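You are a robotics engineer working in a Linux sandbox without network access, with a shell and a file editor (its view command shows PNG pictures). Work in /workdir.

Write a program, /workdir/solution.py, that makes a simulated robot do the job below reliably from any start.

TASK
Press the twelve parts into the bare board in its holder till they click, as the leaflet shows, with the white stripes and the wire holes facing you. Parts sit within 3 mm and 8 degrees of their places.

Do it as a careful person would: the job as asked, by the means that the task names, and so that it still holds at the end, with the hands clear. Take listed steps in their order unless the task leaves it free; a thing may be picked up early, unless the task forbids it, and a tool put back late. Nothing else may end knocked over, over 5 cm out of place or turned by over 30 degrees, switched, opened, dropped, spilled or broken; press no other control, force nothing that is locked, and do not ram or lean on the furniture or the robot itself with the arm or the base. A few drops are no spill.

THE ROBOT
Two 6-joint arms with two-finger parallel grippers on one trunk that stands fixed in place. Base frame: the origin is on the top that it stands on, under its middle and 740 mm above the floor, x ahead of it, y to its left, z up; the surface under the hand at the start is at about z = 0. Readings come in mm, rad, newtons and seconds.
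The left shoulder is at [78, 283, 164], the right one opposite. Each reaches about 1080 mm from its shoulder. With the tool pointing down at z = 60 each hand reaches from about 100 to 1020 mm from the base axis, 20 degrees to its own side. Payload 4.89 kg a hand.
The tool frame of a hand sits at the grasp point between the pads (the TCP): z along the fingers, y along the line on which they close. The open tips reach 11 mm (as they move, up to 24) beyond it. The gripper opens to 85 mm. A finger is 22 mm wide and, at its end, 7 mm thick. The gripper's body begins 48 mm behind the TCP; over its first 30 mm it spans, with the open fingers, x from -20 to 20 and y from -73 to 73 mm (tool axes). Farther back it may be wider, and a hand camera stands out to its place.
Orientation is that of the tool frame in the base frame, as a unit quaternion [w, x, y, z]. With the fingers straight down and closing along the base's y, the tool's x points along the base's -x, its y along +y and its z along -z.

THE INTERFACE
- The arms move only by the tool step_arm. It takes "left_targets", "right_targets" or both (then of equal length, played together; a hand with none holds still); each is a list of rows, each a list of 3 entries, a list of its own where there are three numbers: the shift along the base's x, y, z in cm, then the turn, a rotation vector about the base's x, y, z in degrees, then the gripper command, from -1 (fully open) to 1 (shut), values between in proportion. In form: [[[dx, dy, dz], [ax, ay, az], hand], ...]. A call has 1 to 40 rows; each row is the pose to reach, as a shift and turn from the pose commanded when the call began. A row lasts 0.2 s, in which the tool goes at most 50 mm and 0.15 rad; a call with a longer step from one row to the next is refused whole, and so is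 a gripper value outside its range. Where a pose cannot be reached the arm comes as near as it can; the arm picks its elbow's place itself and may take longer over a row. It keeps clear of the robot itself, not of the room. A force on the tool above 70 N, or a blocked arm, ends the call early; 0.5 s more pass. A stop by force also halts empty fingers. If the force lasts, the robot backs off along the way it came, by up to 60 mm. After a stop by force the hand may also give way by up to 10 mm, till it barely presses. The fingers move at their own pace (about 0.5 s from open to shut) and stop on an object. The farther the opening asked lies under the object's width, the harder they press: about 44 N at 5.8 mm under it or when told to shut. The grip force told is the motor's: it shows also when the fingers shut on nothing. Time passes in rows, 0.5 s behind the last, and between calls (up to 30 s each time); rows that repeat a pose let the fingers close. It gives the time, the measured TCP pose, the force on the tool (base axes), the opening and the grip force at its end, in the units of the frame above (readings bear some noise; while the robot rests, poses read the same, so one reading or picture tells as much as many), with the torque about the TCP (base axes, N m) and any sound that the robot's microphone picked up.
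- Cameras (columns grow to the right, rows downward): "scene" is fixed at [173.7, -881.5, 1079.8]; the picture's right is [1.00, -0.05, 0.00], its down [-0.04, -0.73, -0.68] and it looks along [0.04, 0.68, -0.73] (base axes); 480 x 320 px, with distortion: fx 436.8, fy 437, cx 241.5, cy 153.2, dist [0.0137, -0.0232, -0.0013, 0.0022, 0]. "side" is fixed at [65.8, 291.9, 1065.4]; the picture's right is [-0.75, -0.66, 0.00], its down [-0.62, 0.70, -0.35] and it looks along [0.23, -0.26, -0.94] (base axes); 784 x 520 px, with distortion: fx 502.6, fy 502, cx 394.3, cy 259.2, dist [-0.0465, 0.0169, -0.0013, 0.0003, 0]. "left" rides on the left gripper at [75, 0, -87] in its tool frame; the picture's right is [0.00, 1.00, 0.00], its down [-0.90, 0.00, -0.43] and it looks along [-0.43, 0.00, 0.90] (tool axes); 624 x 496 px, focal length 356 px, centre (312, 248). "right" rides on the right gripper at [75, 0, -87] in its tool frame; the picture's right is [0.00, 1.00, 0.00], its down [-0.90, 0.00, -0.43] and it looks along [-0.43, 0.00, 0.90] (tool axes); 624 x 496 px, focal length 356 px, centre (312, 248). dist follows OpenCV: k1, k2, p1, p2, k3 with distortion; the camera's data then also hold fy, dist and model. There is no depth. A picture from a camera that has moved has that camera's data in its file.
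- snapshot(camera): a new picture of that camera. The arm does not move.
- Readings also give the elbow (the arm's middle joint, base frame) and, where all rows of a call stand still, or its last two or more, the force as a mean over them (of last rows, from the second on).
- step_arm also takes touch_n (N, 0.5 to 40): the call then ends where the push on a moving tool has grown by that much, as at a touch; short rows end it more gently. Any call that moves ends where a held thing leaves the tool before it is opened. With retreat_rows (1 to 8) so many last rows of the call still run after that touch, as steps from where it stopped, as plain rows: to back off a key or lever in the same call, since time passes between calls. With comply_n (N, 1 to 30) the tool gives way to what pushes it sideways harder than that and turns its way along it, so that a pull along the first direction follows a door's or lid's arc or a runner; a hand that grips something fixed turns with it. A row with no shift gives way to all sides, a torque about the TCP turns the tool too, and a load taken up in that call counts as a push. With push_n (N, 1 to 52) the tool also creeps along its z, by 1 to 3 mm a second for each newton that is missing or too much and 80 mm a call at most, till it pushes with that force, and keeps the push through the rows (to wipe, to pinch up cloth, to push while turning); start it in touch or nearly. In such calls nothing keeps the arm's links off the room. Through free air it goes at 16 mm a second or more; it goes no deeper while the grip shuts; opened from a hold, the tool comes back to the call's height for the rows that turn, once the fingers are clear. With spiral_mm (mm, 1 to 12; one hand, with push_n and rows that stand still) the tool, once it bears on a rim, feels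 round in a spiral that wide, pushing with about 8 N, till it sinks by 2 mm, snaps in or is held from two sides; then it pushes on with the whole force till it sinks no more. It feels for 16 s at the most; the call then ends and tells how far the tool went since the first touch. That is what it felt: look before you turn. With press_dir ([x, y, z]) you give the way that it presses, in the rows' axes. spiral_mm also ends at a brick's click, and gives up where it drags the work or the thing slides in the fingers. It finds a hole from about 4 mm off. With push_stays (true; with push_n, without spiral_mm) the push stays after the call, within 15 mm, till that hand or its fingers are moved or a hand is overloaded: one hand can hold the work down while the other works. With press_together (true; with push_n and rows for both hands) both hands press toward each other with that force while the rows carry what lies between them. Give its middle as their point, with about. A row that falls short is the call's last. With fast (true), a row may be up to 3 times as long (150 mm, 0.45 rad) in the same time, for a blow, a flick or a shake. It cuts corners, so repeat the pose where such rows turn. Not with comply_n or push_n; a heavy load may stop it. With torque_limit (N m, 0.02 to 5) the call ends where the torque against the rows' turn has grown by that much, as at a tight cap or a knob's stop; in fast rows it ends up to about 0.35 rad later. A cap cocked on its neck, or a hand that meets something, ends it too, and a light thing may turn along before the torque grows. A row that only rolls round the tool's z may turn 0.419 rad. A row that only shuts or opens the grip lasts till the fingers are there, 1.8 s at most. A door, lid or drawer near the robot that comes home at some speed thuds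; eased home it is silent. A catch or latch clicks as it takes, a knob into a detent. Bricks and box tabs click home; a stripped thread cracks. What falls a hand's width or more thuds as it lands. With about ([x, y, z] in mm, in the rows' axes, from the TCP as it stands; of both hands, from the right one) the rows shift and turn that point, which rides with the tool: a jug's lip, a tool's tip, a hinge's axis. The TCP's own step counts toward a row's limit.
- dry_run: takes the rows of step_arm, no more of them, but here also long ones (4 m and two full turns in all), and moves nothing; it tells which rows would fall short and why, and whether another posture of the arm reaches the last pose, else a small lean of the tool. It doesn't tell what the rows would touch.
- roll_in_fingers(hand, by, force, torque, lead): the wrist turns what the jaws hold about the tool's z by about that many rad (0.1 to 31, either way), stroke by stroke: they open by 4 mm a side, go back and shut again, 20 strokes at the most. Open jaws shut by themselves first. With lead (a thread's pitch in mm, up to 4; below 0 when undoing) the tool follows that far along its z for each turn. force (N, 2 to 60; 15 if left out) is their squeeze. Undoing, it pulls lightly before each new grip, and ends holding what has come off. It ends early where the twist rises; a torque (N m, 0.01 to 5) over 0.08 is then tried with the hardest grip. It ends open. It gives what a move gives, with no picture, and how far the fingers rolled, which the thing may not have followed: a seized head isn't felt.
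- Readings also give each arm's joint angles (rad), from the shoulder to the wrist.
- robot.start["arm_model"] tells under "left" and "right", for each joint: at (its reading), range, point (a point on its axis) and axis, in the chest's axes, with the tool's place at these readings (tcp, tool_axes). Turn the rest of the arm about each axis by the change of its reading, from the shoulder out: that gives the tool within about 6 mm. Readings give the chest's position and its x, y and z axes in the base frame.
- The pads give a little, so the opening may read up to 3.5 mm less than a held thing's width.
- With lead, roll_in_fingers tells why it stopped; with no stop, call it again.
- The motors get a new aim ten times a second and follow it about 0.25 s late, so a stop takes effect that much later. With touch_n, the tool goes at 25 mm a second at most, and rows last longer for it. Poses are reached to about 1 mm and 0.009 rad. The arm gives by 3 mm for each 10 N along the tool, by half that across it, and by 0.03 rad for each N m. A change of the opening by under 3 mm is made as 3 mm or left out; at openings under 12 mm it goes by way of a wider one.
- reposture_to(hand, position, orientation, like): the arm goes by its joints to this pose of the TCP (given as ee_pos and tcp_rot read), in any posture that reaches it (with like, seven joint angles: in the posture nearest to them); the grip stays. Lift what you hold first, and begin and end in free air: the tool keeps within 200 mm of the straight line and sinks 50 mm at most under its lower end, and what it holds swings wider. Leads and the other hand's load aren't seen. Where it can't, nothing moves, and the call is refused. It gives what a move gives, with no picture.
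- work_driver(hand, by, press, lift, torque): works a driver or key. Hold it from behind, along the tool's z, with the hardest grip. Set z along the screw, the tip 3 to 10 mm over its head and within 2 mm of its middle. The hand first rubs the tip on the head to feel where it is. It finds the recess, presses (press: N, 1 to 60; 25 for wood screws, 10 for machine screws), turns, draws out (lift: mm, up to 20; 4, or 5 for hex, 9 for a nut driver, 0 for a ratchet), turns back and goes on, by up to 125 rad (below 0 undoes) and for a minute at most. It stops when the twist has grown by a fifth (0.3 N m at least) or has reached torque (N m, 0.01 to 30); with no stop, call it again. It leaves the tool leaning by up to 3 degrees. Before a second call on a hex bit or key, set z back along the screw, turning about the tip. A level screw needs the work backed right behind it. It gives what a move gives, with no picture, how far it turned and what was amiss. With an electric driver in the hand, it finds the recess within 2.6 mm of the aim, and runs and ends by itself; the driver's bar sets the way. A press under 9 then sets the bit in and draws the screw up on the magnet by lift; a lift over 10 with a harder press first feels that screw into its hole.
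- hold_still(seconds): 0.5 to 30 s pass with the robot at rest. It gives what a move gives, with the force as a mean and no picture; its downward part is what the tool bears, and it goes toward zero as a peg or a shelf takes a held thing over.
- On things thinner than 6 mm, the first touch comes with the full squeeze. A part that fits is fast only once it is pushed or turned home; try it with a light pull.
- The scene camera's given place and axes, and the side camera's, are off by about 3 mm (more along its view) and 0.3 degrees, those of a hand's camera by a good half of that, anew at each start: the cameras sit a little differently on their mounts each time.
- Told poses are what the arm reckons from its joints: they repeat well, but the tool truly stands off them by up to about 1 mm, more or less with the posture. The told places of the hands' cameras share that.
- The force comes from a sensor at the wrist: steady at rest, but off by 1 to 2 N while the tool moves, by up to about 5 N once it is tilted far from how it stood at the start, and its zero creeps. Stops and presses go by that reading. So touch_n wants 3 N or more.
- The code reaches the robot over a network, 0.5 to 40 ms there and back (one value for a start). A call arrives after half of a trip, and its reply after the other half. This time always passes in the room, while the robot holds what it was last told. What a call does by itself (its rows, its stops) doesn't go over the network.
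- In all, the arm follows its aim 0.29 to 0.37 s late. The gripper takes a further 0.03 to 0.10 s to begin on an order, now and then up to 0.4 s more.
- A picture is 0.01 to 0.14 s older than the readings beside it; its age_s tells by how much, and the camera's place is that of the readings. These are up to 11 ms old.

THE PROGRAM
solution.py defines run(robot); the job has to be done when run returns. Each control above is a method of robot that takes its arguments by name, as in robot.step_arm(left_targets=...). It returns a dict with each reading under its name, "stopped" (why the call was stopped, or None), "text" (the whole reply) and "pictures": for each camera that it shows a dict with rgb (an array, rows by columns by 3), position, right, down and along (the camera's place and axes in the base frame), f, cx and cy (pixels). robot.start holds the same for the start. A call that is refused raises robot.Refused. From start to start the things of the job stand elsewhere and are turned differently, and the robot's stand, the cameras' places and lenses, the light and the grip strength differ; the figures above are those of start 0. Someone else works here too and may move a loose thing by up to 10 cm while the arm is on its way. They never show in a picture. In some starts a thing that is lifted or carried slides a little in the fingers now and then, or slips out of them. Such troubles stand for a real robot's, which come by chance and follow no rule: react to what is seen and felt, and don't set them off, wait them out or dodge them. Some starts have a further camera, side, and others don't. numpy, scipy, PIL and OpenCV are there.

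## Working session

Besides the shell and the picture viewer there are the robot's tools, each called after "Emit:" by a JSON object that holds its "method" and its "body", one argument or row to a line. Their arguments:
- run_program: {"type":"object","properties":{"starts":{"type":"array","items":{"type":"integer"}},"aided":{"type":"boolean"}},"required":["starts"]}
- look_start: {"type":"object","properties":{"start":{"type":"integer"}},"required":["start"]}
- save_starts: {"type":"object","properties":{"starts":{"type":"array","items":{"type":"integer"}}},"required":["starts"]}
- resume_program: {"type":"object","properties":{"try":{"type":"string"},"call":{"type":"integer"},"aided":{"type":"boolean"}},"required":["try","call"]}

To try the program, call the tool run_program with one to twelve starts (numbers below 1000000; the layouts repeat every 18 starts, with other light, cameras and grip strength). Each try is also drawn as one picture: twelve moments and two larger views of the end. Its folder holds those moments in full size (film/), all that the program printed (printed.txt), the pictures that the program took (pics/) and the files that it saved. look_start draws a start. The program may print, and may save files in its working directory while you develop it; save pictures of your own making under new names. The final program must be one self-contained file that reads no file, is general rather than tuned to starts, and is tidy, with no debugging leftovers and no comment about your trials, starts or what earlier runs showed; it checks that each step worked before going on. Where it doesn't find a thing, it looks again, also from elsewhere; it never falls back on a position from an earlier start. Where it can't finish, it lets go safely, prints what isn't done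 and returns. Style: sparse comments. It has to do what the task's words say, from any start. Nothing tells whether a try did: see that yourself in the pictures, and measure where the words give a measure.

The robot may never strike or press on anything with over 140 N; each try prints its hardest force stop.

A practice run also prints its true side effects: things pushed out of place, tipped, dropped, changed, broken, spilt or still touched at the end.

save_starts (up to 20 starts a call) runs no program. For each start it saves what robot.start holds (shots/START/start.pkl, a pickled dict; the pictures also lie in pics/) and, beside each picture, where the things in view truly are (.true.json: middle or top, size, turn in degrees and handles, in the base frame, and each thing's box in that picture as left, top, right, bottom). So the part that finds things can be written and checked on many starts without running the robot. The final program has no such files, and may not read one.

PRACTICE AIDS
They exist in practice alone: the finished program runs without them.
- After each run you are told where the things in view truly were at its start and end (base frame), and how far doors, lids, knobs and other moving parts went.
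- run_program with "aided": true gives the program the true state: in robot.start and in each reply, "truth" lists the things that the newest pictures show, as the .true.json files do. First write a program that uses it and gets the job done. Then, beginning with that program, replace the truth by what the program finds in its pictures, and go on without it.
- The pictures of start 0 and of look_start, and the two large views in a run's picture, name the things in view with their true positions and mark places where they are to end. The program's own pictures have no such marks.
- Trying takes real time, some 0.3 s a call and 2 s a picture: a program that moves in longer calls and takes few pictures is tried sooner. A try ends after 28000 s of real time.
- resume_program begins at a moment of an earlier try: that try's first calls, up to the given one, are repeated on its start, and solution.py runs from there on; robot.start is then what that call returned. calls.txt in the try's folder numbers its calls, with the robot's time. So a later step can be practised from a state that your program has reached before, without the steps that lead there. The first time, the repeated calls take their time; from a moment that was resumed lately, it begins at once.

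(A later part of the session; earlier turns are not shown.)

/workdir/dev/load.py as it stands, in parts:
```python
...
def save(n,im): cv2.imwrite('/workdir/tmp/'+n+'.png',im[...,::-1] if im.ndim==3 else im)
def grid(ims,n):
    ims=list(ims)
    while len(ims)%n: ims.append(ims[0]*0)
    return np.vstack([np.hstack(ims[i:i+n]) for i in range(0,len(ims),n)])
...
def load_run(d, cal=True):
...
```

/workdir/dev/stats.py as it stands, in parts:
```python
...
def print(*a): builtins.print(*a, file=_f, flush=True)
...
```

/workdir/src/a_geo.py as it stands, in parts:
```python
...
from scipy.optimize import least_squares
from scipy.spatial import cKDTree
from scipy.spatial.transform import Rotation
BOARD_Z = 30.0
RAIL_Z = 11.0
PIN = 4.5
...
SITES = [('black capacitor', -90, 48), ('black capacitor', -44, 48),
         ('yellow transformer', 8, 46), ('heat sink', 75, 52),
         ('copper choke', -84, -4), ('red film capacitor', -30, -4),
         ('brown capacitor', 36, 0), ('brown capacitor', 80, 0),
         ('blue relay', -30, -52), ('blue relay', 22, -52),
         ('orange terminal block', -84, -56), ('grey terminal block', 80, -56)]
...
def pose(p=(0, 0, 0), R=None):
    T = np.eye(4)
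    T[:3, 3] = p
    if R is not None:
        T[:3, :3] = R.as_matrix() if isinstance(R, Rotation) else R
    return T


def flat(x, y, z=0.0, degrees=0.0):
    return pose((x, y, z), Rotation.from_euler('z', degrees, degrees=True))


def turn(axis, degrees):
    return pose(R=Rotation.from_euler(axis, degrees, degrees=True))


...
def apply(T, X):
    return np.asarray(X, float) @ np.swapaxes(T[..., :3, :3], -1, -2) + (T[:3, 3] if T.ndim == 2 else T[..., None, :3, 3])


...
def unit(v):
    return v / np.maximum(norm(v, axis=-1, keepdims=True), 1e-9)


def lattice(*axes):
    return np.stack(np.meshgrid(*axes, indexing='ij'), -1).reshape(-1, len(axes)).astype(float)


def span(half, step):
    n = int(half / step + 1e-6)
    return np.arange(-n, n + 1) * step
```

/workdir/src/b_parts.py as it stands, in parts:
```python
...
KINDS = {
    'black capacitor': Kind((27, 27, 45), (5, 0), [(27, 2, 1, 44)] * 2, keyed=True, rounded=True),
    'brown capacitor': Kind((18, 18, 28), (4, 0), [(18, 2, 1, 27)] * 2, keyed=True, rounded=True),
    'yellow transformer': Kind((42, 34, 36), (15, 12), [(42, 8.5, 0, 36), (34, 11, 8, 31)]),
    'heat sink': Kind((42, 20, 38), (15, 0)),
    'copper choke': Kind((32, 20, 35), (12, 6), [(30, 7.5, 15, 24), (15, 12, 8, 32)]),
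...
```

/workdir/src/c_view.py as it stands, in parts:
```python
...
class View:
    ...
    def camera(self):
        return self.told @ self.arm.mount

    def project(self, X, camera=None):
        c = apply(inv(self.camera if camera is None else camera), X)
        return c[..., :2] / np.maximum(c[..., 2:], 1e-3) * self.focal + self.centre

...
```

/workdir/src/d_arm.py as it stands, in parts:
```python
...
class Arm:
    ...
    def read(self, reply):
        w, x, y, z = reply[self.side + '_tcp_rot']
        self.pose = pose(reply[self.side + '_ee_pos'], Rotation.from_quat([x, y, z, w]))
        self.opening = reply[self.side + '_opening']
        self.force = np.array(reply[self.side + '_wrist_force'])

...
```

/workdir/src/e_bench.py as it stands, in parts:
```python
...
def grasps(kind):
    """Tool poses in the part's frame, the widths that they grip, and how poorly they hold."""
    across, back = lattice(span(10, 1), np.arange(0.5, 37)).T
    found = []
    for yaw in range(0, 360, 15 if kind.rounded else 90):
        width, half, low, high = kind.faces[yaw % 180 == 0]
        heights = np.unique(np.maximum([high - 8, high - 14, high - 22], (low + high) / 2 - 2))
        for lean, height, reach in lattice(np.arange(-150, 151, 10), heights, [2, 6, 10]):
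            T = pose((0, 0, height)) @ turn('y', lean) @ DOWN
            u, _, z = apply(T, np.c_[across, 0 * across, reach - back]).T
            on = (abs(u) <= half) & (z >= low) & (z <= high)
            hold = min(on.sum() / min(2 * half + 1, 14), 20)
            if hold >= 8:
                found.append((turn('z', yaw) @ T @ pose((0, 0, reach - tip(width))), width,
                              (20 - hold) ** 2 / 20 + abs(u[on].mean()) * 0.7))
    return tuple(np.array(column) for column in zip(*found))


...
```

View /workdir/tmp/a.png

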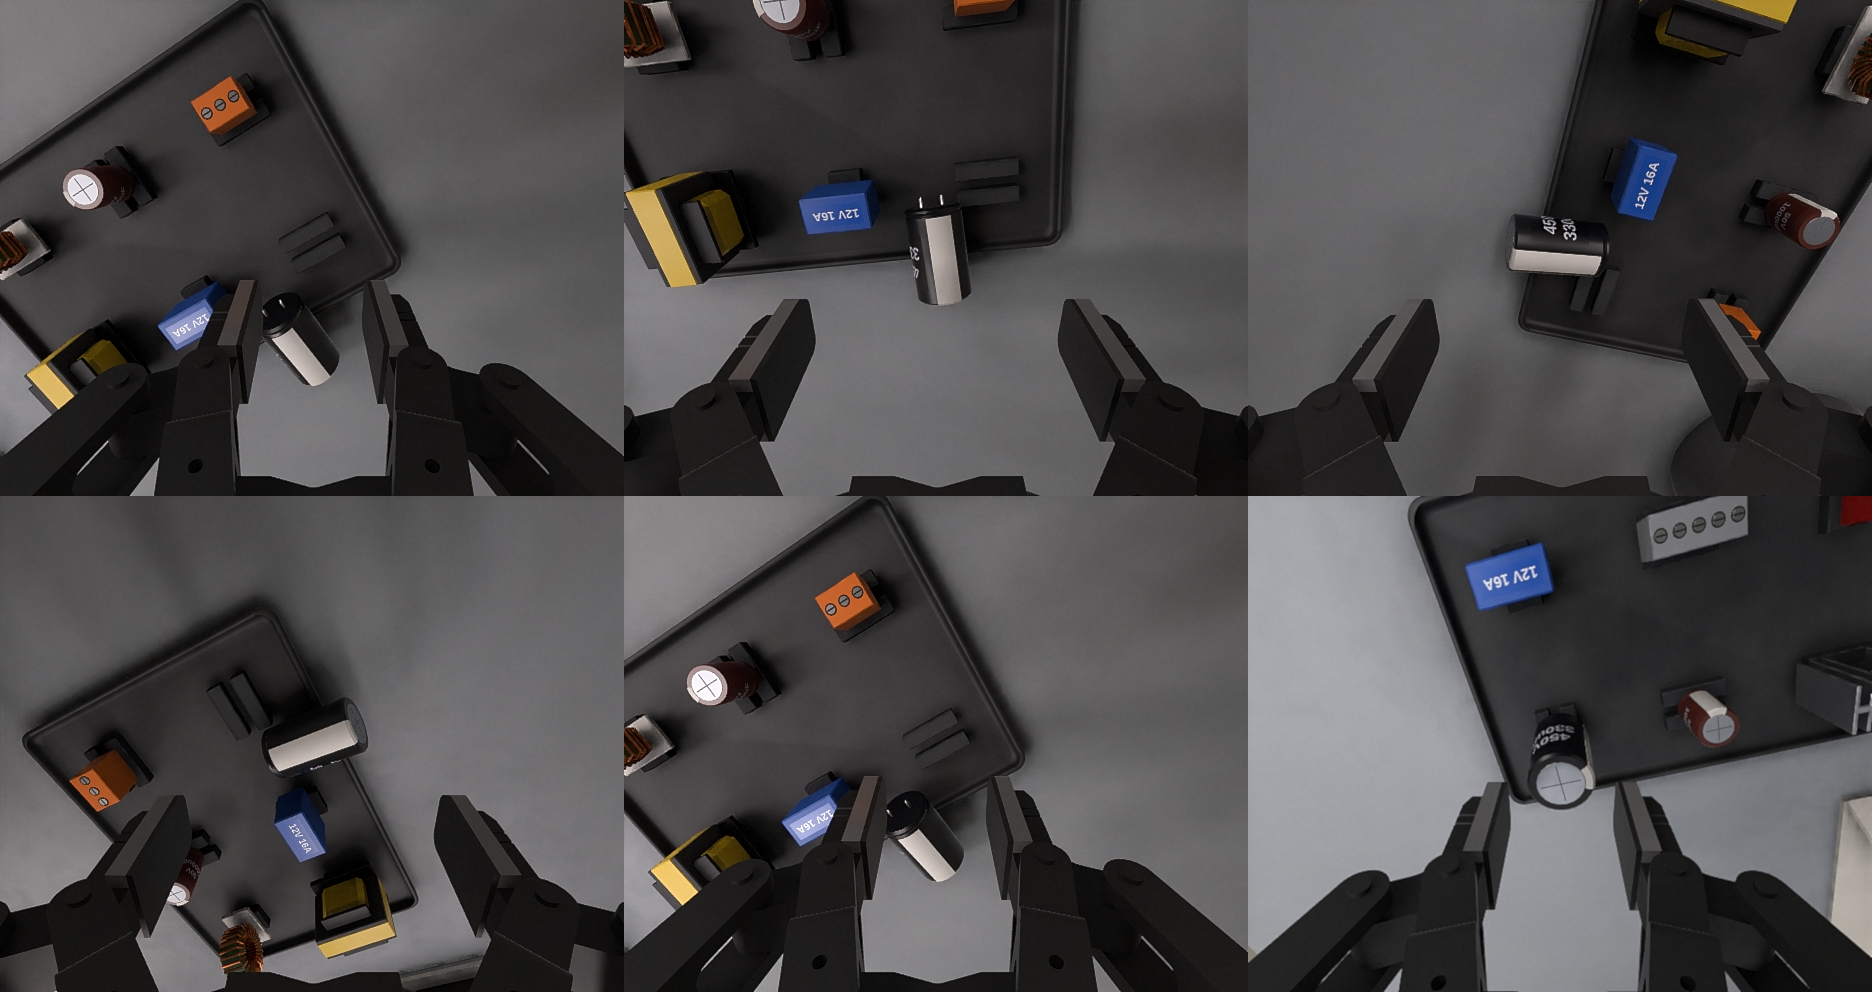

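```bash
cd /workdir; cat > tmp/t.py <<'E'
exec(open('/workdir/dev/load.py').read())
RUNS=['007_start0','008_start11','008_start16','008_start24']+['010_start%d'%s for s in (8,19,20,22,23,25,27,28)]
ims=[]
for r in RUNS:
    V=load_run(r)
    T=[v for v in V if v.tag=='tray']
    ims+= [cv2.resize(T[i].rgb,None,fx=.5,fy=.5,interpolation=cv2.INTER_AREA) for i in (0,3)]
    for h in('left','right'):
        W=[v for v in V if v.arm.side==h]
        print(r,h,' '.join('%s:%d/%d'%(v.tag[:2],np.median(v.rgb[488:,290:330]),v.rgb.mean()) for v in W[::3][:11]))
save('a',grid(ims,6))
E
python3 tmp/t.py | head -10
```

```text
007_start0 left ov:39/100 bo:31/105 tr:27/73 pr:21/77 pr:28/62 pr:37/96 pr:22/64 pr:28/72 pr:23/71 ov:31/99
007_start0 right ov:41/130 bo:35/107 tr:32/132 pr:29/118 pr:40/100 pr:29/95 pr:27/93 pr:26/101 ov:40/123 pr:43/101
008_start11 left ov:27/77 bo:24/97 tr:24/91 af:22/81 af:38/89 af:23/85 af:21/84
008_start11 right ov:29/96 bo:18/74 tr:23/85 tr:17/64 ho:21/55 ho:13/60 ho:19/61 ho:17/68 ho:11/53 ho:12/56 ho:10/51
008_start16 left ov:107/112 bo:225/119 tr:123/79 pr:134/86 pr:137/90 pr:153/104 pr:20/69 pr:121/70 pr:24/82 en:124/112
008_start16 right ov:47/118 bo:36/109 tr:29/103 pr:39/110 pr:35/95 pr:27/89 pr:42/95 pr:28/76 pr:28/91
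008_start24 left ov:30/80 bo:56/88 tr:65/62 pr:76/60 pr:130/54 pr:57/55 ov:59/82 lo:47/53 ov:167/105 af:82/61 af:49/78
008_start24 right ov:74/95 bo:52/71 tr:133/89 pr:33/74 pr:136/72 ov:74/95 ov:70/91 pr:140/77 pr:97/69 pr:31/72 pr:35/62
010_start8 left fi:66/94 bo:29/78 tr:82/79 ho:32/65 ho:37/65 ho:82/82 ho:137/64 ho:66/72 ho:101/66
010_start8 right ov:36/99 ov:20/80 bo:20/88 tr:25/106 af:25/63 af:29/78 af:26/67 af:19/74 af:31/81 af:15/77
```

View /workdir/tmp/a.png

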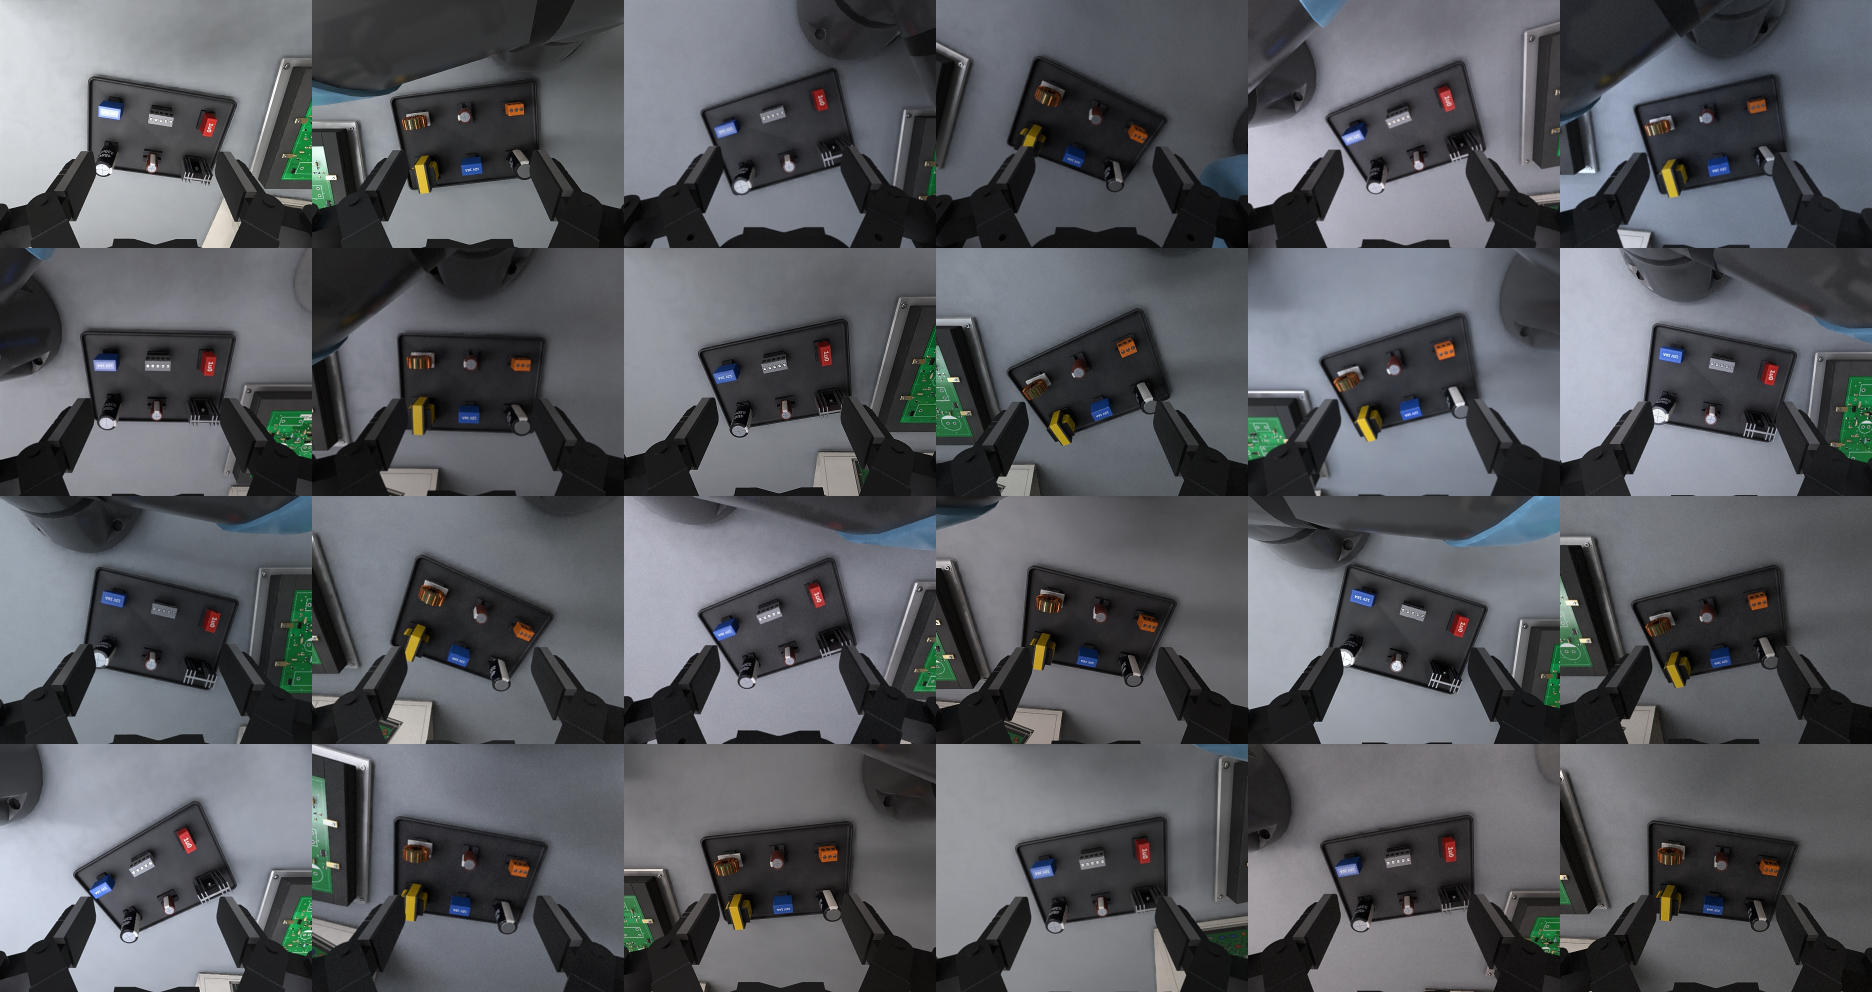

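```bash
cd /workdir; cat > tmp/t.py <<'E'
exec(open('/workdir/dev/load.py').read())
RUNS=['007_start0','008_start16','010_start8','010_start23']
def crop(v,c,r=32,n=300):
    q=v.project(c); d=norm(c-v.camera[:3,3]); h=r*v.focal/d
    M=np.array([[n/2/h,0,n/2-q[0]*n/2/h],[0,n/2/h,n/2-q[1]*n/2/h]])
    im=cv2.warpAffine(v.rgb,M,(n,n),flags=cv2.INTER_CUBIC)
    return (255*(im/255.)**0.7).astype(np.uint8)
VV=[load_run(r) for r in RUNS]
for out,names in (('a',['black','brown','yellow','heat']),('b',['copper','orange','grey','blue'])):
    ims=[]
    for n in names:
        L=[v for V in VV for v in V if v.tag in('hover',) and v.l['name'].startswith(n)][:4]+[v for V in VV for v in V if v.tag in('pre',) and v.l['name'].startswith(n)][1:3]
        ims+=[crop(v,apply(v.l['guess'],KINDS[v.l['name']].middle),0.52*norm(KINDS[v.l['name']].size)) for v in L]
    save(out,grid(ims,6))
E
python3 tmp/t.py
```

```text
(no output)
```

View /workdir/tmp/a.png

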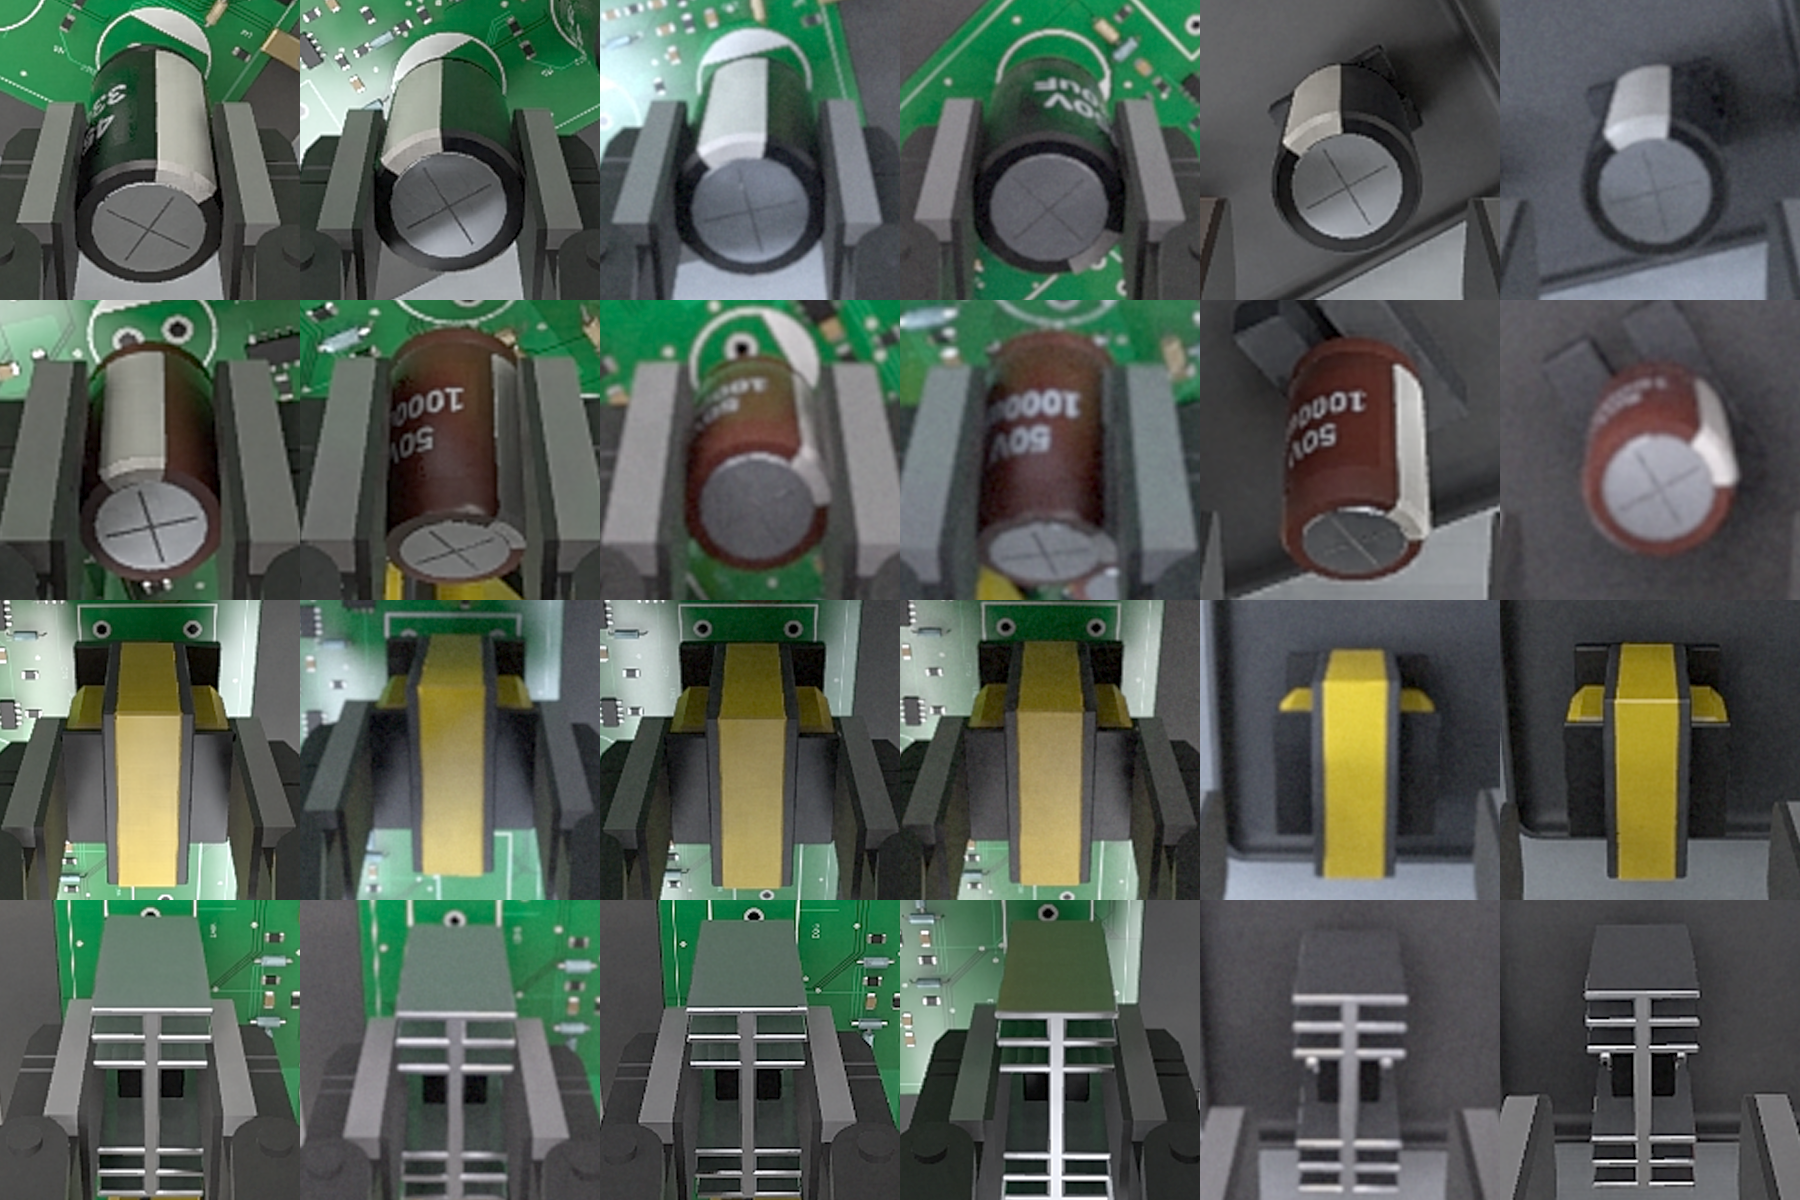

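View /workdir/tmp/b.png

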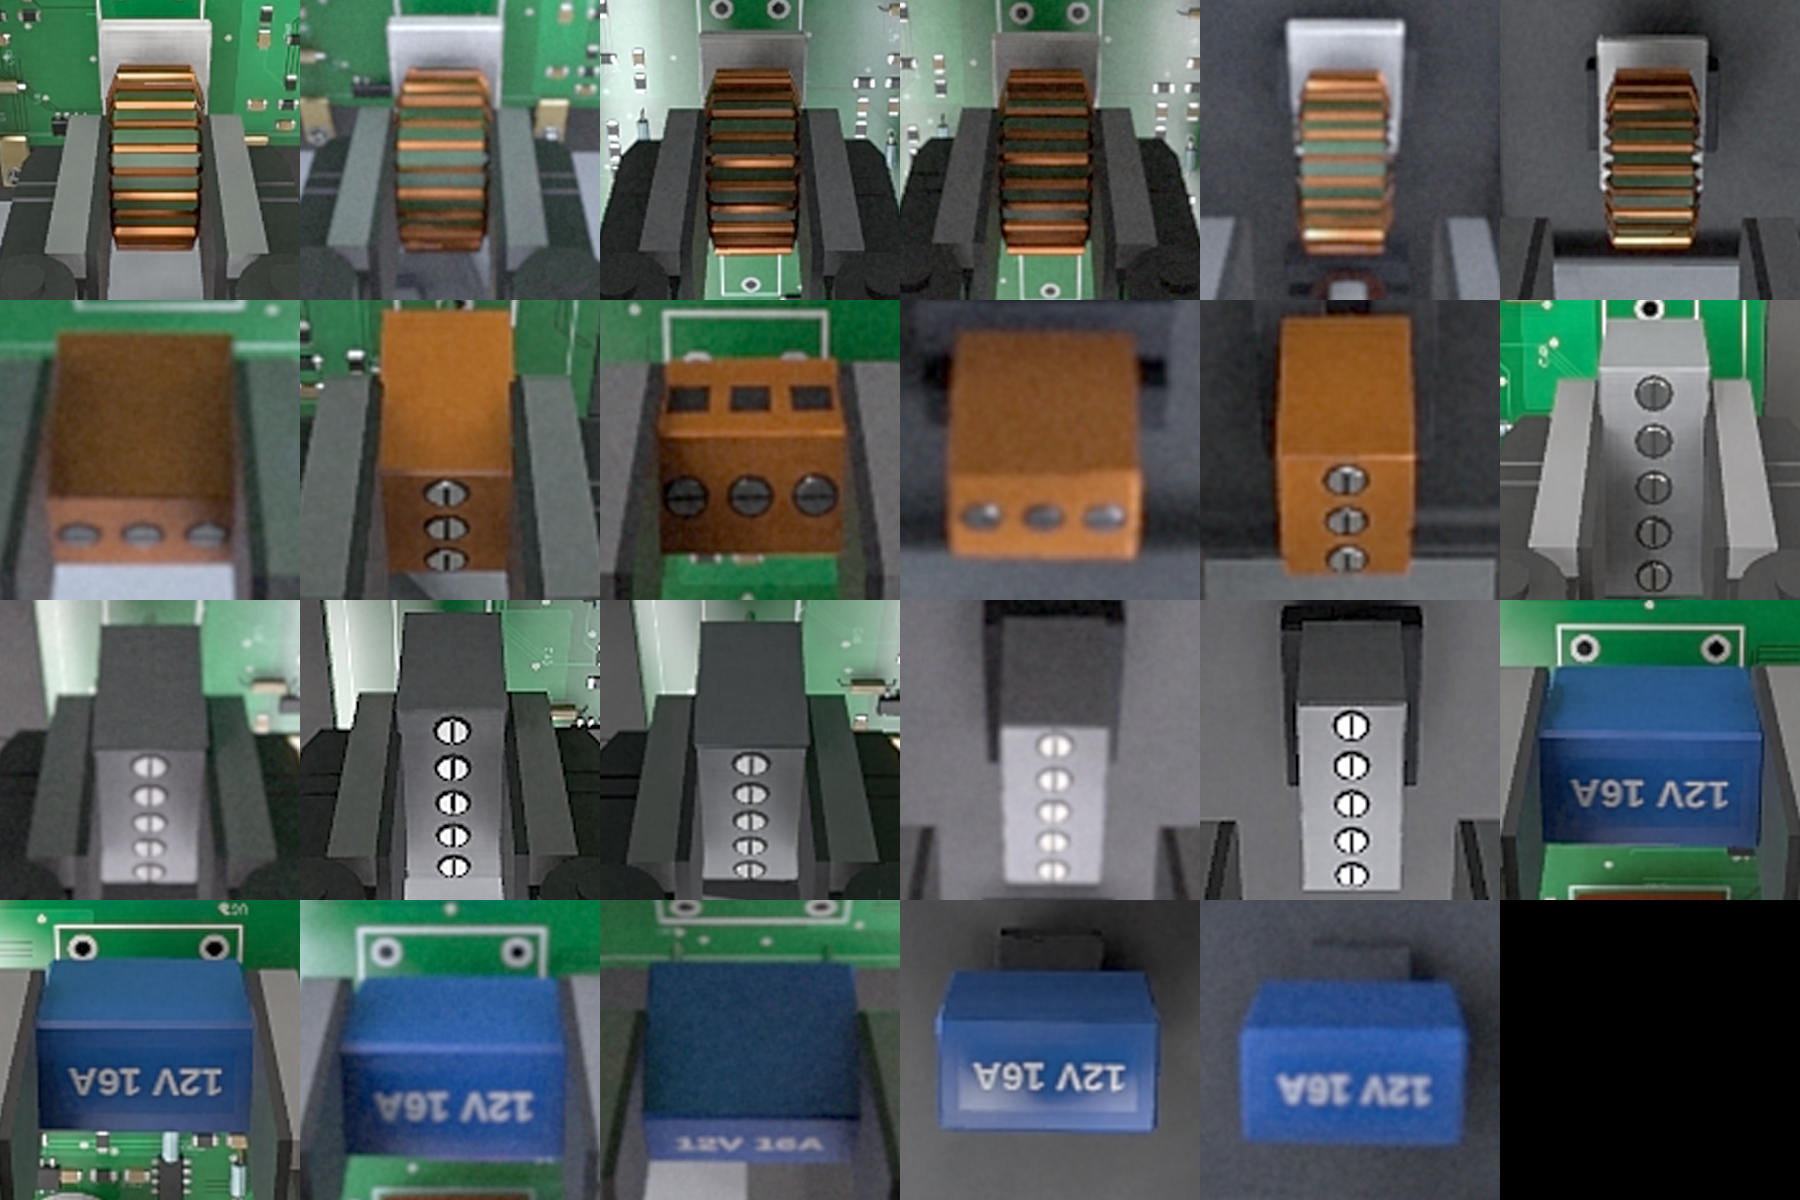

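```bash
cd /workdir; cat > src/b_parts.py <<'E'


# ---------------------------------------------------------------- the things

Sight = namedtuple('Sight', 'points length area paint')
# Paints: range of brightness and tint (red and blue against green), as logarithms, against the bench top.
PAINTS = {'black': (-3.0, -0.8, 0, 0), 'tray': (-1.2, -0.4, 0, 0), 'grey': (-1.1, 0.7, 0, 0), 'white': (-0.3, 1.5, 0, 0),
          'brown': (-1.5, 0.0, 0.5, 0), 'red': (-1.2, 0.5, 1.0, 0), 'orange': (-1.2, 0.7, 0.55, -0.85),
          'yellow': (-1.2, 0.8, 0.15, -1.0), 'copper': (-1.5, 0.7, 0.45, -0.45), 'blue': (-1.2, 0.7, -0.55, 0.55)}


def block(x, y, z):
    """A box's corners from its three ranges; a single number stands for plus and minus itself."""
    return lattice(*[(-a, a) if np.isscalar(a) else a for a in (x, y, z)])


def lathe(*profile, degrees=np.arange(0, 360, 12)):
    a = np.radians(degrees)
    return np.vstack([np.c_[r * np.sin(a), -r * np.cos(a), z + 0 * a] for r, z in profile])


def scatter(sizes, step):
    """Evenly spaced samples over pieces of these sizes: the piece of each, and how far into it."""
    ends = np.cumsum(sizes)
    at = np.arange(step / 2, ends[-1], step)
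    piece = np.searchsorted(ends, at)
    return piece, ((ends[piece] - at) / sizes[piece])[:, None]


class Shape:
    """How a thing looks: points on the edges and faces of its convex, painted solids."""

    def __init__(self, solids):
        corners = np.vstack([solid for _, solid in solids])
        self.middle, self.radius = (corners.min(0) + corners.max(0)) / 2, norm(np.ptp(corners, axis=0)) / 2
        self.planes, edges, faces, paints = [], [], [], []
        for paint, solid in solids:
            hull = ConvexHull(solid)
            triangles, normals = solid[hull.simplices], hull.equations[:, :3]
            self.planes.append(np.unique(hull.equations.round(5), axis=0).astype(np.float32))
            for k in range(3):
                other = normals[hull.neighbors[:, k]]
                real = (hull.neighbors[:, k] > np.arange(len(other))) & ((normals * other).sum(1) < 0.9999)
                edges.append(np.stack([triangles[:, k - 1], triangles[:, k - 2], normals, other], 1)[real])
            if paint:
                faces.append(np.concatenate([triangles, normals[:, None]], 1))
                paints += [list(PAINTS).index(paint)] * len(normals)
        edges, faces, step = np.vstack(edges), np.vstack(faces), self.radius / 30
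        i, t = scatter(norm(edges[:, 1] - edges[:, 0], axis=1), step)
        a, b, left, right = edges[i].transpose(1, 0, 2)
        self.edges = a + t * (b - a), unit(b - a), left, right
        i, t = scatter(norm(np.cross(faces[:, 1] - faces[:, 0], faces[:, 2] - faces[:, 0]), axis=1) / 2, 8 * step ** 2)
        a, b, c, normals = faces[i].transpose(1, 0, 2)
        across = np.arange(len(i))[:, None] * 0.618 % 1
        self.faces = a + np.sqrt(t) * (b - a + across * (c - b)), normals, np.array(paints)[i]

    def unhidden(self, X, eye):
        X, free = X.astype(np.float32), np.ones(len(X), bool)
        for planes in self.planes:
            near = planes[:, :3] @ X.T + planes[:, 3:] + 0.02
            far = (planes[:, :3] @ eye + planes[:, 3]).astype(np.float32)[:, None]
            cut = near / (near - far + 1e-9)
            free &= np.where(near > 0, np.where(far > 0, 2, cut), 0).max(0) > np.where(far > 0, cut, 1).min(0)
        return free

    def sight(self, eye, most=400):
        """The edge and face points that an eye at this place sees, each with its share of the whole."""
        X, along, left, right = self.edges
        ray = unit(eye - X)
        facing = ((ray * left).sum(1) > 0.02).astype(int) + ((ray * right).sum(1) > 0.02)
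        sharp = (left * right).sum(1) < 0.5
        e = np.flatnonzero((facing == 1) | (sharp & (facing == 2)))
        e = e[self.unhidden(X[e], eye)]
        e = e[::len(e) // most + 1]
        length = norm(np.cross(ray[e], along[e]), axis=1)
        Y, normals, paint = self.faces
        area = (unit(eye - Y) * normals).sum(1)
        f = np.flatnonzero(area > 0.05)
        f = f[self.unhidden(Y[f], eye)]
        f = f[::len(f) // most + 1]
        points = np.vstack([X[e], X[e] + along[e], Y[f]])
        return Sight(np.c_[points, np.ones(len(points))].T.astype(np.float32), np.float32(length / length.sum()),
                     np.float32(area[f] / area[f].sum()), np.float32(paint[f]))

    @cache
    def rough_sight(self, direction):
        return self.sight(self.middle + 10 * self.radius * unit(np.array(direction, float)), 70)


class Kind(Shape):
    """A sort of part. `grips` gives, for a grip along x and along y: width, half length, bottom and top."""

    def __init__(self, size, pins, solids, grips=None, keyed=False, rounded=False):
        self.size, self.keyed, self.rounded = np.array(size, float), keyed, rounded
        w, d, h = size
        self.grips = grips or [(w, d / 2, 0, h), (d, w / 2, 0, h)]
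        self.pins = np.unique(lattice([-pins[0], pins[0]], [-pins[1], pins[1]], [0]) + 0.0, axis=0)
        super().__init__(solids + [(None, block(0.6, 0.6, (-PIN, 0.5)) + pin) for pin in self.pins])


def capacitor(r, h, pin, paint):
    stripe = lathe((r - 1, 2), (r + 0.1, 2), (r + 0.1, h - 1.1), (r - 1.1, h + 0.1), (0.78 * r, h + 0.1), degrees=span(24, 12))
    solids = [(paint, lathe((r - 0.8, 0), (r, 0.8), (r, h - 1.2), (r - 1.2, h))), ('white', stripe),
              ('grey', lathe((0.8 * r, h - 1), (0.8 * r, h + 0.15))),
              (None, block(0.62 * r, 0.25, (h, h + 0.2))), (None, block(0.25, 0.62 * r, (h, h + 0.25)))]
    return Kind((2 * r, 2 * r, h), (pin, 0), solids, [(2 * r, 2, 1, h - 1)] * 2, keyed=True, rounded=True)


def transformer():
    coil = np.vstack([block(14, 14, (8, 30)), block(11, 17, (8, 30))])
    solids = [('black', block(21, 17, (0, 3.5))), ('black', block(21, 8.5, (3, 35.8))), ('yellow', block(21.2, 6, (3.5, 36))),
              ('yellow', coil), ('black', block(14, 17, (30, 31.5)))]
    return Kind((42, 34, 36), (15, 12), solids, [(42, 8.5, 0, 36), (34, 11, 8, 31)])


def heat_sink():
    fins = [(None, block(0.6, 10, (0, 38)) + [x, 0, 0]) for x in (-20.4, -15, -9.7, 9.7, 15, 20.4)]
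    return Kind((42, 20, 38), (15, 0), fins + [('grey', block(20.4, 1.2, (0, 37.9))), ('black', block(7.5, 5.5, (6, 26)))])


def choke():
    axle = pose((0, 0, 19.5)) @ turn('x', 90)
    solids = [('white', block(16, 10, (0, 3))), ('copper', apply(axle, lathe((13.5, -7.5), (15.3, -6), (15.3, 6), (13.5, 7.5)))),
              (None, apply(axle, lathe((6.5, -7.6), (6.5, 7.6))))]
    return Kind((32, 20, 35), (12, 6), solids, [(30, 7.5, 15, 24), (15, 12, 8, 32)])


def casing(w, d, h, pins, paint):
    return Kind((w, d, h), pins, [(paint, block(w / 2, d / 2, (0, h)))])


def terminal(poles, paint):
    w, solids = 6.6 * poles, []
    for x in span(w / 2, 6.6):
        solids += [('black', block(2.25, (-7.1, -6), (9, 16)) + [x, 0, 0]), (None, lathe((2.6, 21), (2.6, 22.1)) + [x, 0, 0])]
    return Kind((w, 14, 22), (w / 2 - 3.3, 0), solids + [(paint, block(w / 2, 7, (0, 22)))], keyed=True)


KINDS = {'black capacitor': capacitor(13.5, 45, 5, 'black'), 'brown capacitor': capacitor(9, 28, 4, 'brown'),
         'yellow transformer': transformer(), 'heat sink': heat_sink(), 'copper choke': choke(),
         'red film capacitor': casing(27, 13, 21, (11, 0), 'red'), 'blue relay': casing(29, 16, 24, (11, 5), 'blue'),
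         'orange terminal block': terminal(3, 'orange'), 'grey terminal block': terminal(5, 'grey')}
HOLES = np.vstack([KINDS[name].pins + [x, y, 0] for name, x, y in SITES])
TRAY = Shape([('tray', np.vstack([block(105, 69, (0, 8)), block(99, 75, (0, 8))]))])
LEAFLET = Shape([('white', np.vstack([block(210, 96, (0, 0.5)), block(210, (38, 39), (264, 265))]))])
E
sed -i 's/^from scipy.spatial import cKDTree/from scipy.spatial import ConvexHull, cKDTree/' src/a_geo.py
sed -i 's/kind\.faces\[yaw/kind.grips[yaw/' src/e_bench.py
cat > dev/vt.py <<'E'
exec(open('/workdir/dev/load.py').read())
RUNS=['007_start0','008_start11','008_start16','008_start24']+['010_start%d'%s for s in (8,19,20,22,23,25,27,28)]
def tpose(t):
    k=KINDS[t['name']]; z=t['foot_top_z'][0]+PIN
    return flat(*t['centre'][:2], RAIL_Z if abs(z-RAIL_Z)<1.1 else BOARD_Z if abs(z-BOARD_Z)<0.6 else z, t['yaw'])
def parts_in(v): return [(t['name'],tpose(t)) for t in v.l['truth'] if t['name'] in KINDS and t['tilt']<4]
def crop(v,c,r=32,n=300,draw=(),gamma=.7):
    q=v.project(c); d=norm(c-v.camera[:3,3]); h=r*v.focal/d
    M=np.array([[n/2/h,0,n/2-q[0]*n/2/h],[0,n/2/h,n/2-q[1]*n/2/h]])
    im=cv2.warpAffine(v.rgb,M,(n,n),flags=cv2.INTER_CUBIC); im=(255*(im/255.)**gamma).astype(np.uint8)
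    for k,T,col in draw:
        s=k.sight(apply(inv(T),v.camera[:3,3])); p=v.project(apply(T,s.points[:3,:len(s.length)].T))@M[:,:2].T+M[:,2]
        for a in p: cv2.circle(im,(int(round(a[0])),int(round(a[1]))),0,col,-1)
    return im
E
cat > tmp/t.py <<'E'
exec(open('/workdir/dev/vt.py').read())
from collections import defaultdict
D=defaultdict(list)
t0=time.time()
for r in RUNS:
    V=load_run(r); white={}
    for h in('left','right'):
        P=np.vstack([v.rgb[:300:4,::4].reshape(-1,3) for v in V if v.arm.side==h and v.tag in('over','first')][:5]).astype(float)
        L=P.sum(1); lo,hi=np.percentile(L,[45,75]); white[h]=np.median(P[(L>lo)&(L<hi)],0)
    print(r,white)
    for v in V:
        if v.tag not in('tray','pre','after','hover'): continue
        im=np.log((cv2.GaussianBlur(v.rgb.astype(np.float32),(0,0),1)/white[v.arm.side]+0.1)/1.1).astype(np.float32)
        for name,T in parts_in(v):
            q=v.project(apply(T,KINDS[name].middle))
            if not(40<q[0]<580 and 30<q[1]<270 or (name==v.l.get('name') and abs(q[0]-312)<30 and q[1]<400)): continue
            s=KINDS[name].sight(apply(inv(T),v.camera[:3,3]),80); p=v.project(apply(T,s.points[:3,2*len(s.length):].T)).astype(np.float32)
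            c=cv2.remap(im,p[None,:,0],p[None,:,1],cv2.INTER_LINEAR)[0]
            for k in np.unique(s.paint): D[name[:6],list(PAINTS)[int(k)]].append(c[(s.paint==k)&(s.area>s.area.mean()*.6)])
print(time.time()-t0)
for k,c in sorted(D.items()):
    c=np.vstack(c); f=np.c_[c.mean(1),c[:,0]-c[:,1],c[:,2]-c[:,1]]
    print(k,len(c),*[np.percentile(f[:,i],[5,20,50,80,95]) for i in range(3)])
pickle.dump(dict(D),open('tmp/paints.pkl','wb'))
E
python3 tmp/t.py
```

```text
007_start0 {'left': array([116., 120., 121.]), 'right': array([160., 163., 165.])}
008_start11 {'left': array([ 97., 106., 117.]), 'right': array([109., 116., 123.])}
008_start16 {'left': array([123., 134., 151.]), 'right': array([156., 154., 161.])}
008_start24 {'left': array([ 93.,  95., 100.]), 'right': array([119., 120., 125.])}
010_start8 {'left': array([106., 112., 117.]), 'right': array([115., 118., 123.])}
010_start19 {'left': array([128., 136., 146.]), 'right': array([129., 135., 146.])}
010_start20 {'left': array([106., 112., 114.]), 'right': array([103., 111., 118.])}
010_start22 {'left': array([120., 120., 123.]), 'right': array([110., 112., 121.])}
010_start23 {'left': array([ 98., 101., 103.]), 'right': array([114., 119., 125.])}
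010_start25 {'left': array([112., 117., 124.]), 'right': array([150., 155., 165.])}
010_start27 {'left': array([108., 106., 107.]), 'right': array([107., 109., 112.])}
010_start28 {'left': array([103., 103., 104.]), 'right': array([128., 125., 127.])}
8.417905569076538
('black ', 'black') 5320 [-1.93 -1.73 -1.36 -0.87 -0.28] [-0.7  -0.42 -0.07  0.02  0.04] [-0.47 -0.33 -0.06  0.03  0.08]
('black ', 'grey') 2799 [-1.14 -0.53 -0.18  0.17  0.46] [-0.01  0.    0.01  0.02  0.04] [-0.01  0.    0.02  0.04  0.05]
('black ', 'white') 1304 [-0.82 -0.51 -0.17  0.09  0.3 ] [-0.09 -0.03  0.    0.03  0.05] [-0.15 -0.12 -0.1  -0.06 -0.03]
('blue r', 'blue') 9340 [-1.49 -1.08 -0.65 -0.23  0.18] [-0.77 -0.64 -0.44 -0.17 -0.05] [0.14 0.34 0.52 0.61 0.66]
('brown ', 'brown') 7045 [-1.81 -1.58 -1.2  -0.81 -0.32] [-0.29  0.01  0.27  0.49  0.61] [-0.46 -0.34 -0.11 -0.03  0.01]
('brown ', 'grey') 2682 [-0.85 -0.43 -0.11  0.31  0.53] [-0.    0.01  0.02  0.06  0.26] [-0.05 -0.02  0.01  0.03  0.04]
('brown ', 'white') 1244 [-1.05 -0.55 -0.12  0.17  0.35] [-0.06 -0.02  0.03  0.05  0.14] [-0.14 -0.1  -0.06 -0.03 -0.02]
('copper', 'copper') 3658 [-1.38 -1.12 -0.81 -0.44 -0.04] [-0.12  0.1   0.35  0.52  0.61] [-0.64 -0.55 -0.46 -0.33 -0.17]
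('copper', 'white') 1329 [-0.82 -0.47 -0.12  0.2   0.38] [-0.06  0.03  0.05  0.08  0.27] [-0.29 -0.09 -0.04 -0.02 -0.01]
('grey t', 'black') 177 [-1.48 -1.36 -1.06 -0.83 -0.63] [0.   0.01 0.02 0.03 0.05] [-0.04 -0.02 -0.01  0.    0.02]
('grey t', 'grey') 4900 [-1.23 -0.93 -0.47 -0.03  0.15] [-0.07  0.01  0.02  0.03  0.05] [-0.05 -0.01  0.    0.01  0.03]
('heat s', 'black') 1008 [-2.05 -1.86 -1.42 -0.85 -0.2 ] [-0.53 -0.34  0.01  0.03  0.04] [-0.4  -0.28 -0.01  0.01  0.04]
('heat s', 'grey') 1243 [-1.42 -1.1  -0.38  0.23  0.53] [-0.52 -0.18  0.01  0.03  0.04] [-0.35 -0.15 -0.02  0.01  0.03]
('orange', 'black') 113 [-1.31 -1.22 -1.07 -0.8  -0.58] [0.14 0.4  0.57 0.63 0.66] [-0.74 -0.6  -0.46 -0.26 -0.08]
('orange', 'orange') 3761 [-1.28 -1.06 -0.65 -0.35 -0.17] [0.3  0.53 0.62 0.66 0.68] [-0.96 -0.84 -0.7  -0.47 -0.21]
('red fi', 'red') 5567 [-1.56 -1.27 -0.87 -0.41  0.16] [0.18 0.44 0.91 1.18 1.34] [-0.43 -0.3  -0.08 -0.04 -0.  ]
('yellow', 'black') 2753 [-1.96 -1.61 -1.26 -0.68 -0.29] [-0.31 -0.    0.03  0.06  0.16] [-0.64 -0.18 -0.01  0.01  0.03]
('yellow', 'yellow') 1958 [-1.32 -0.75 -0.31 -0.03  0.23] [0.08 0.16 0.19 0.21 0.23] [-1.54 -1.42 -1.17 -0.64 -0.4 ]
```

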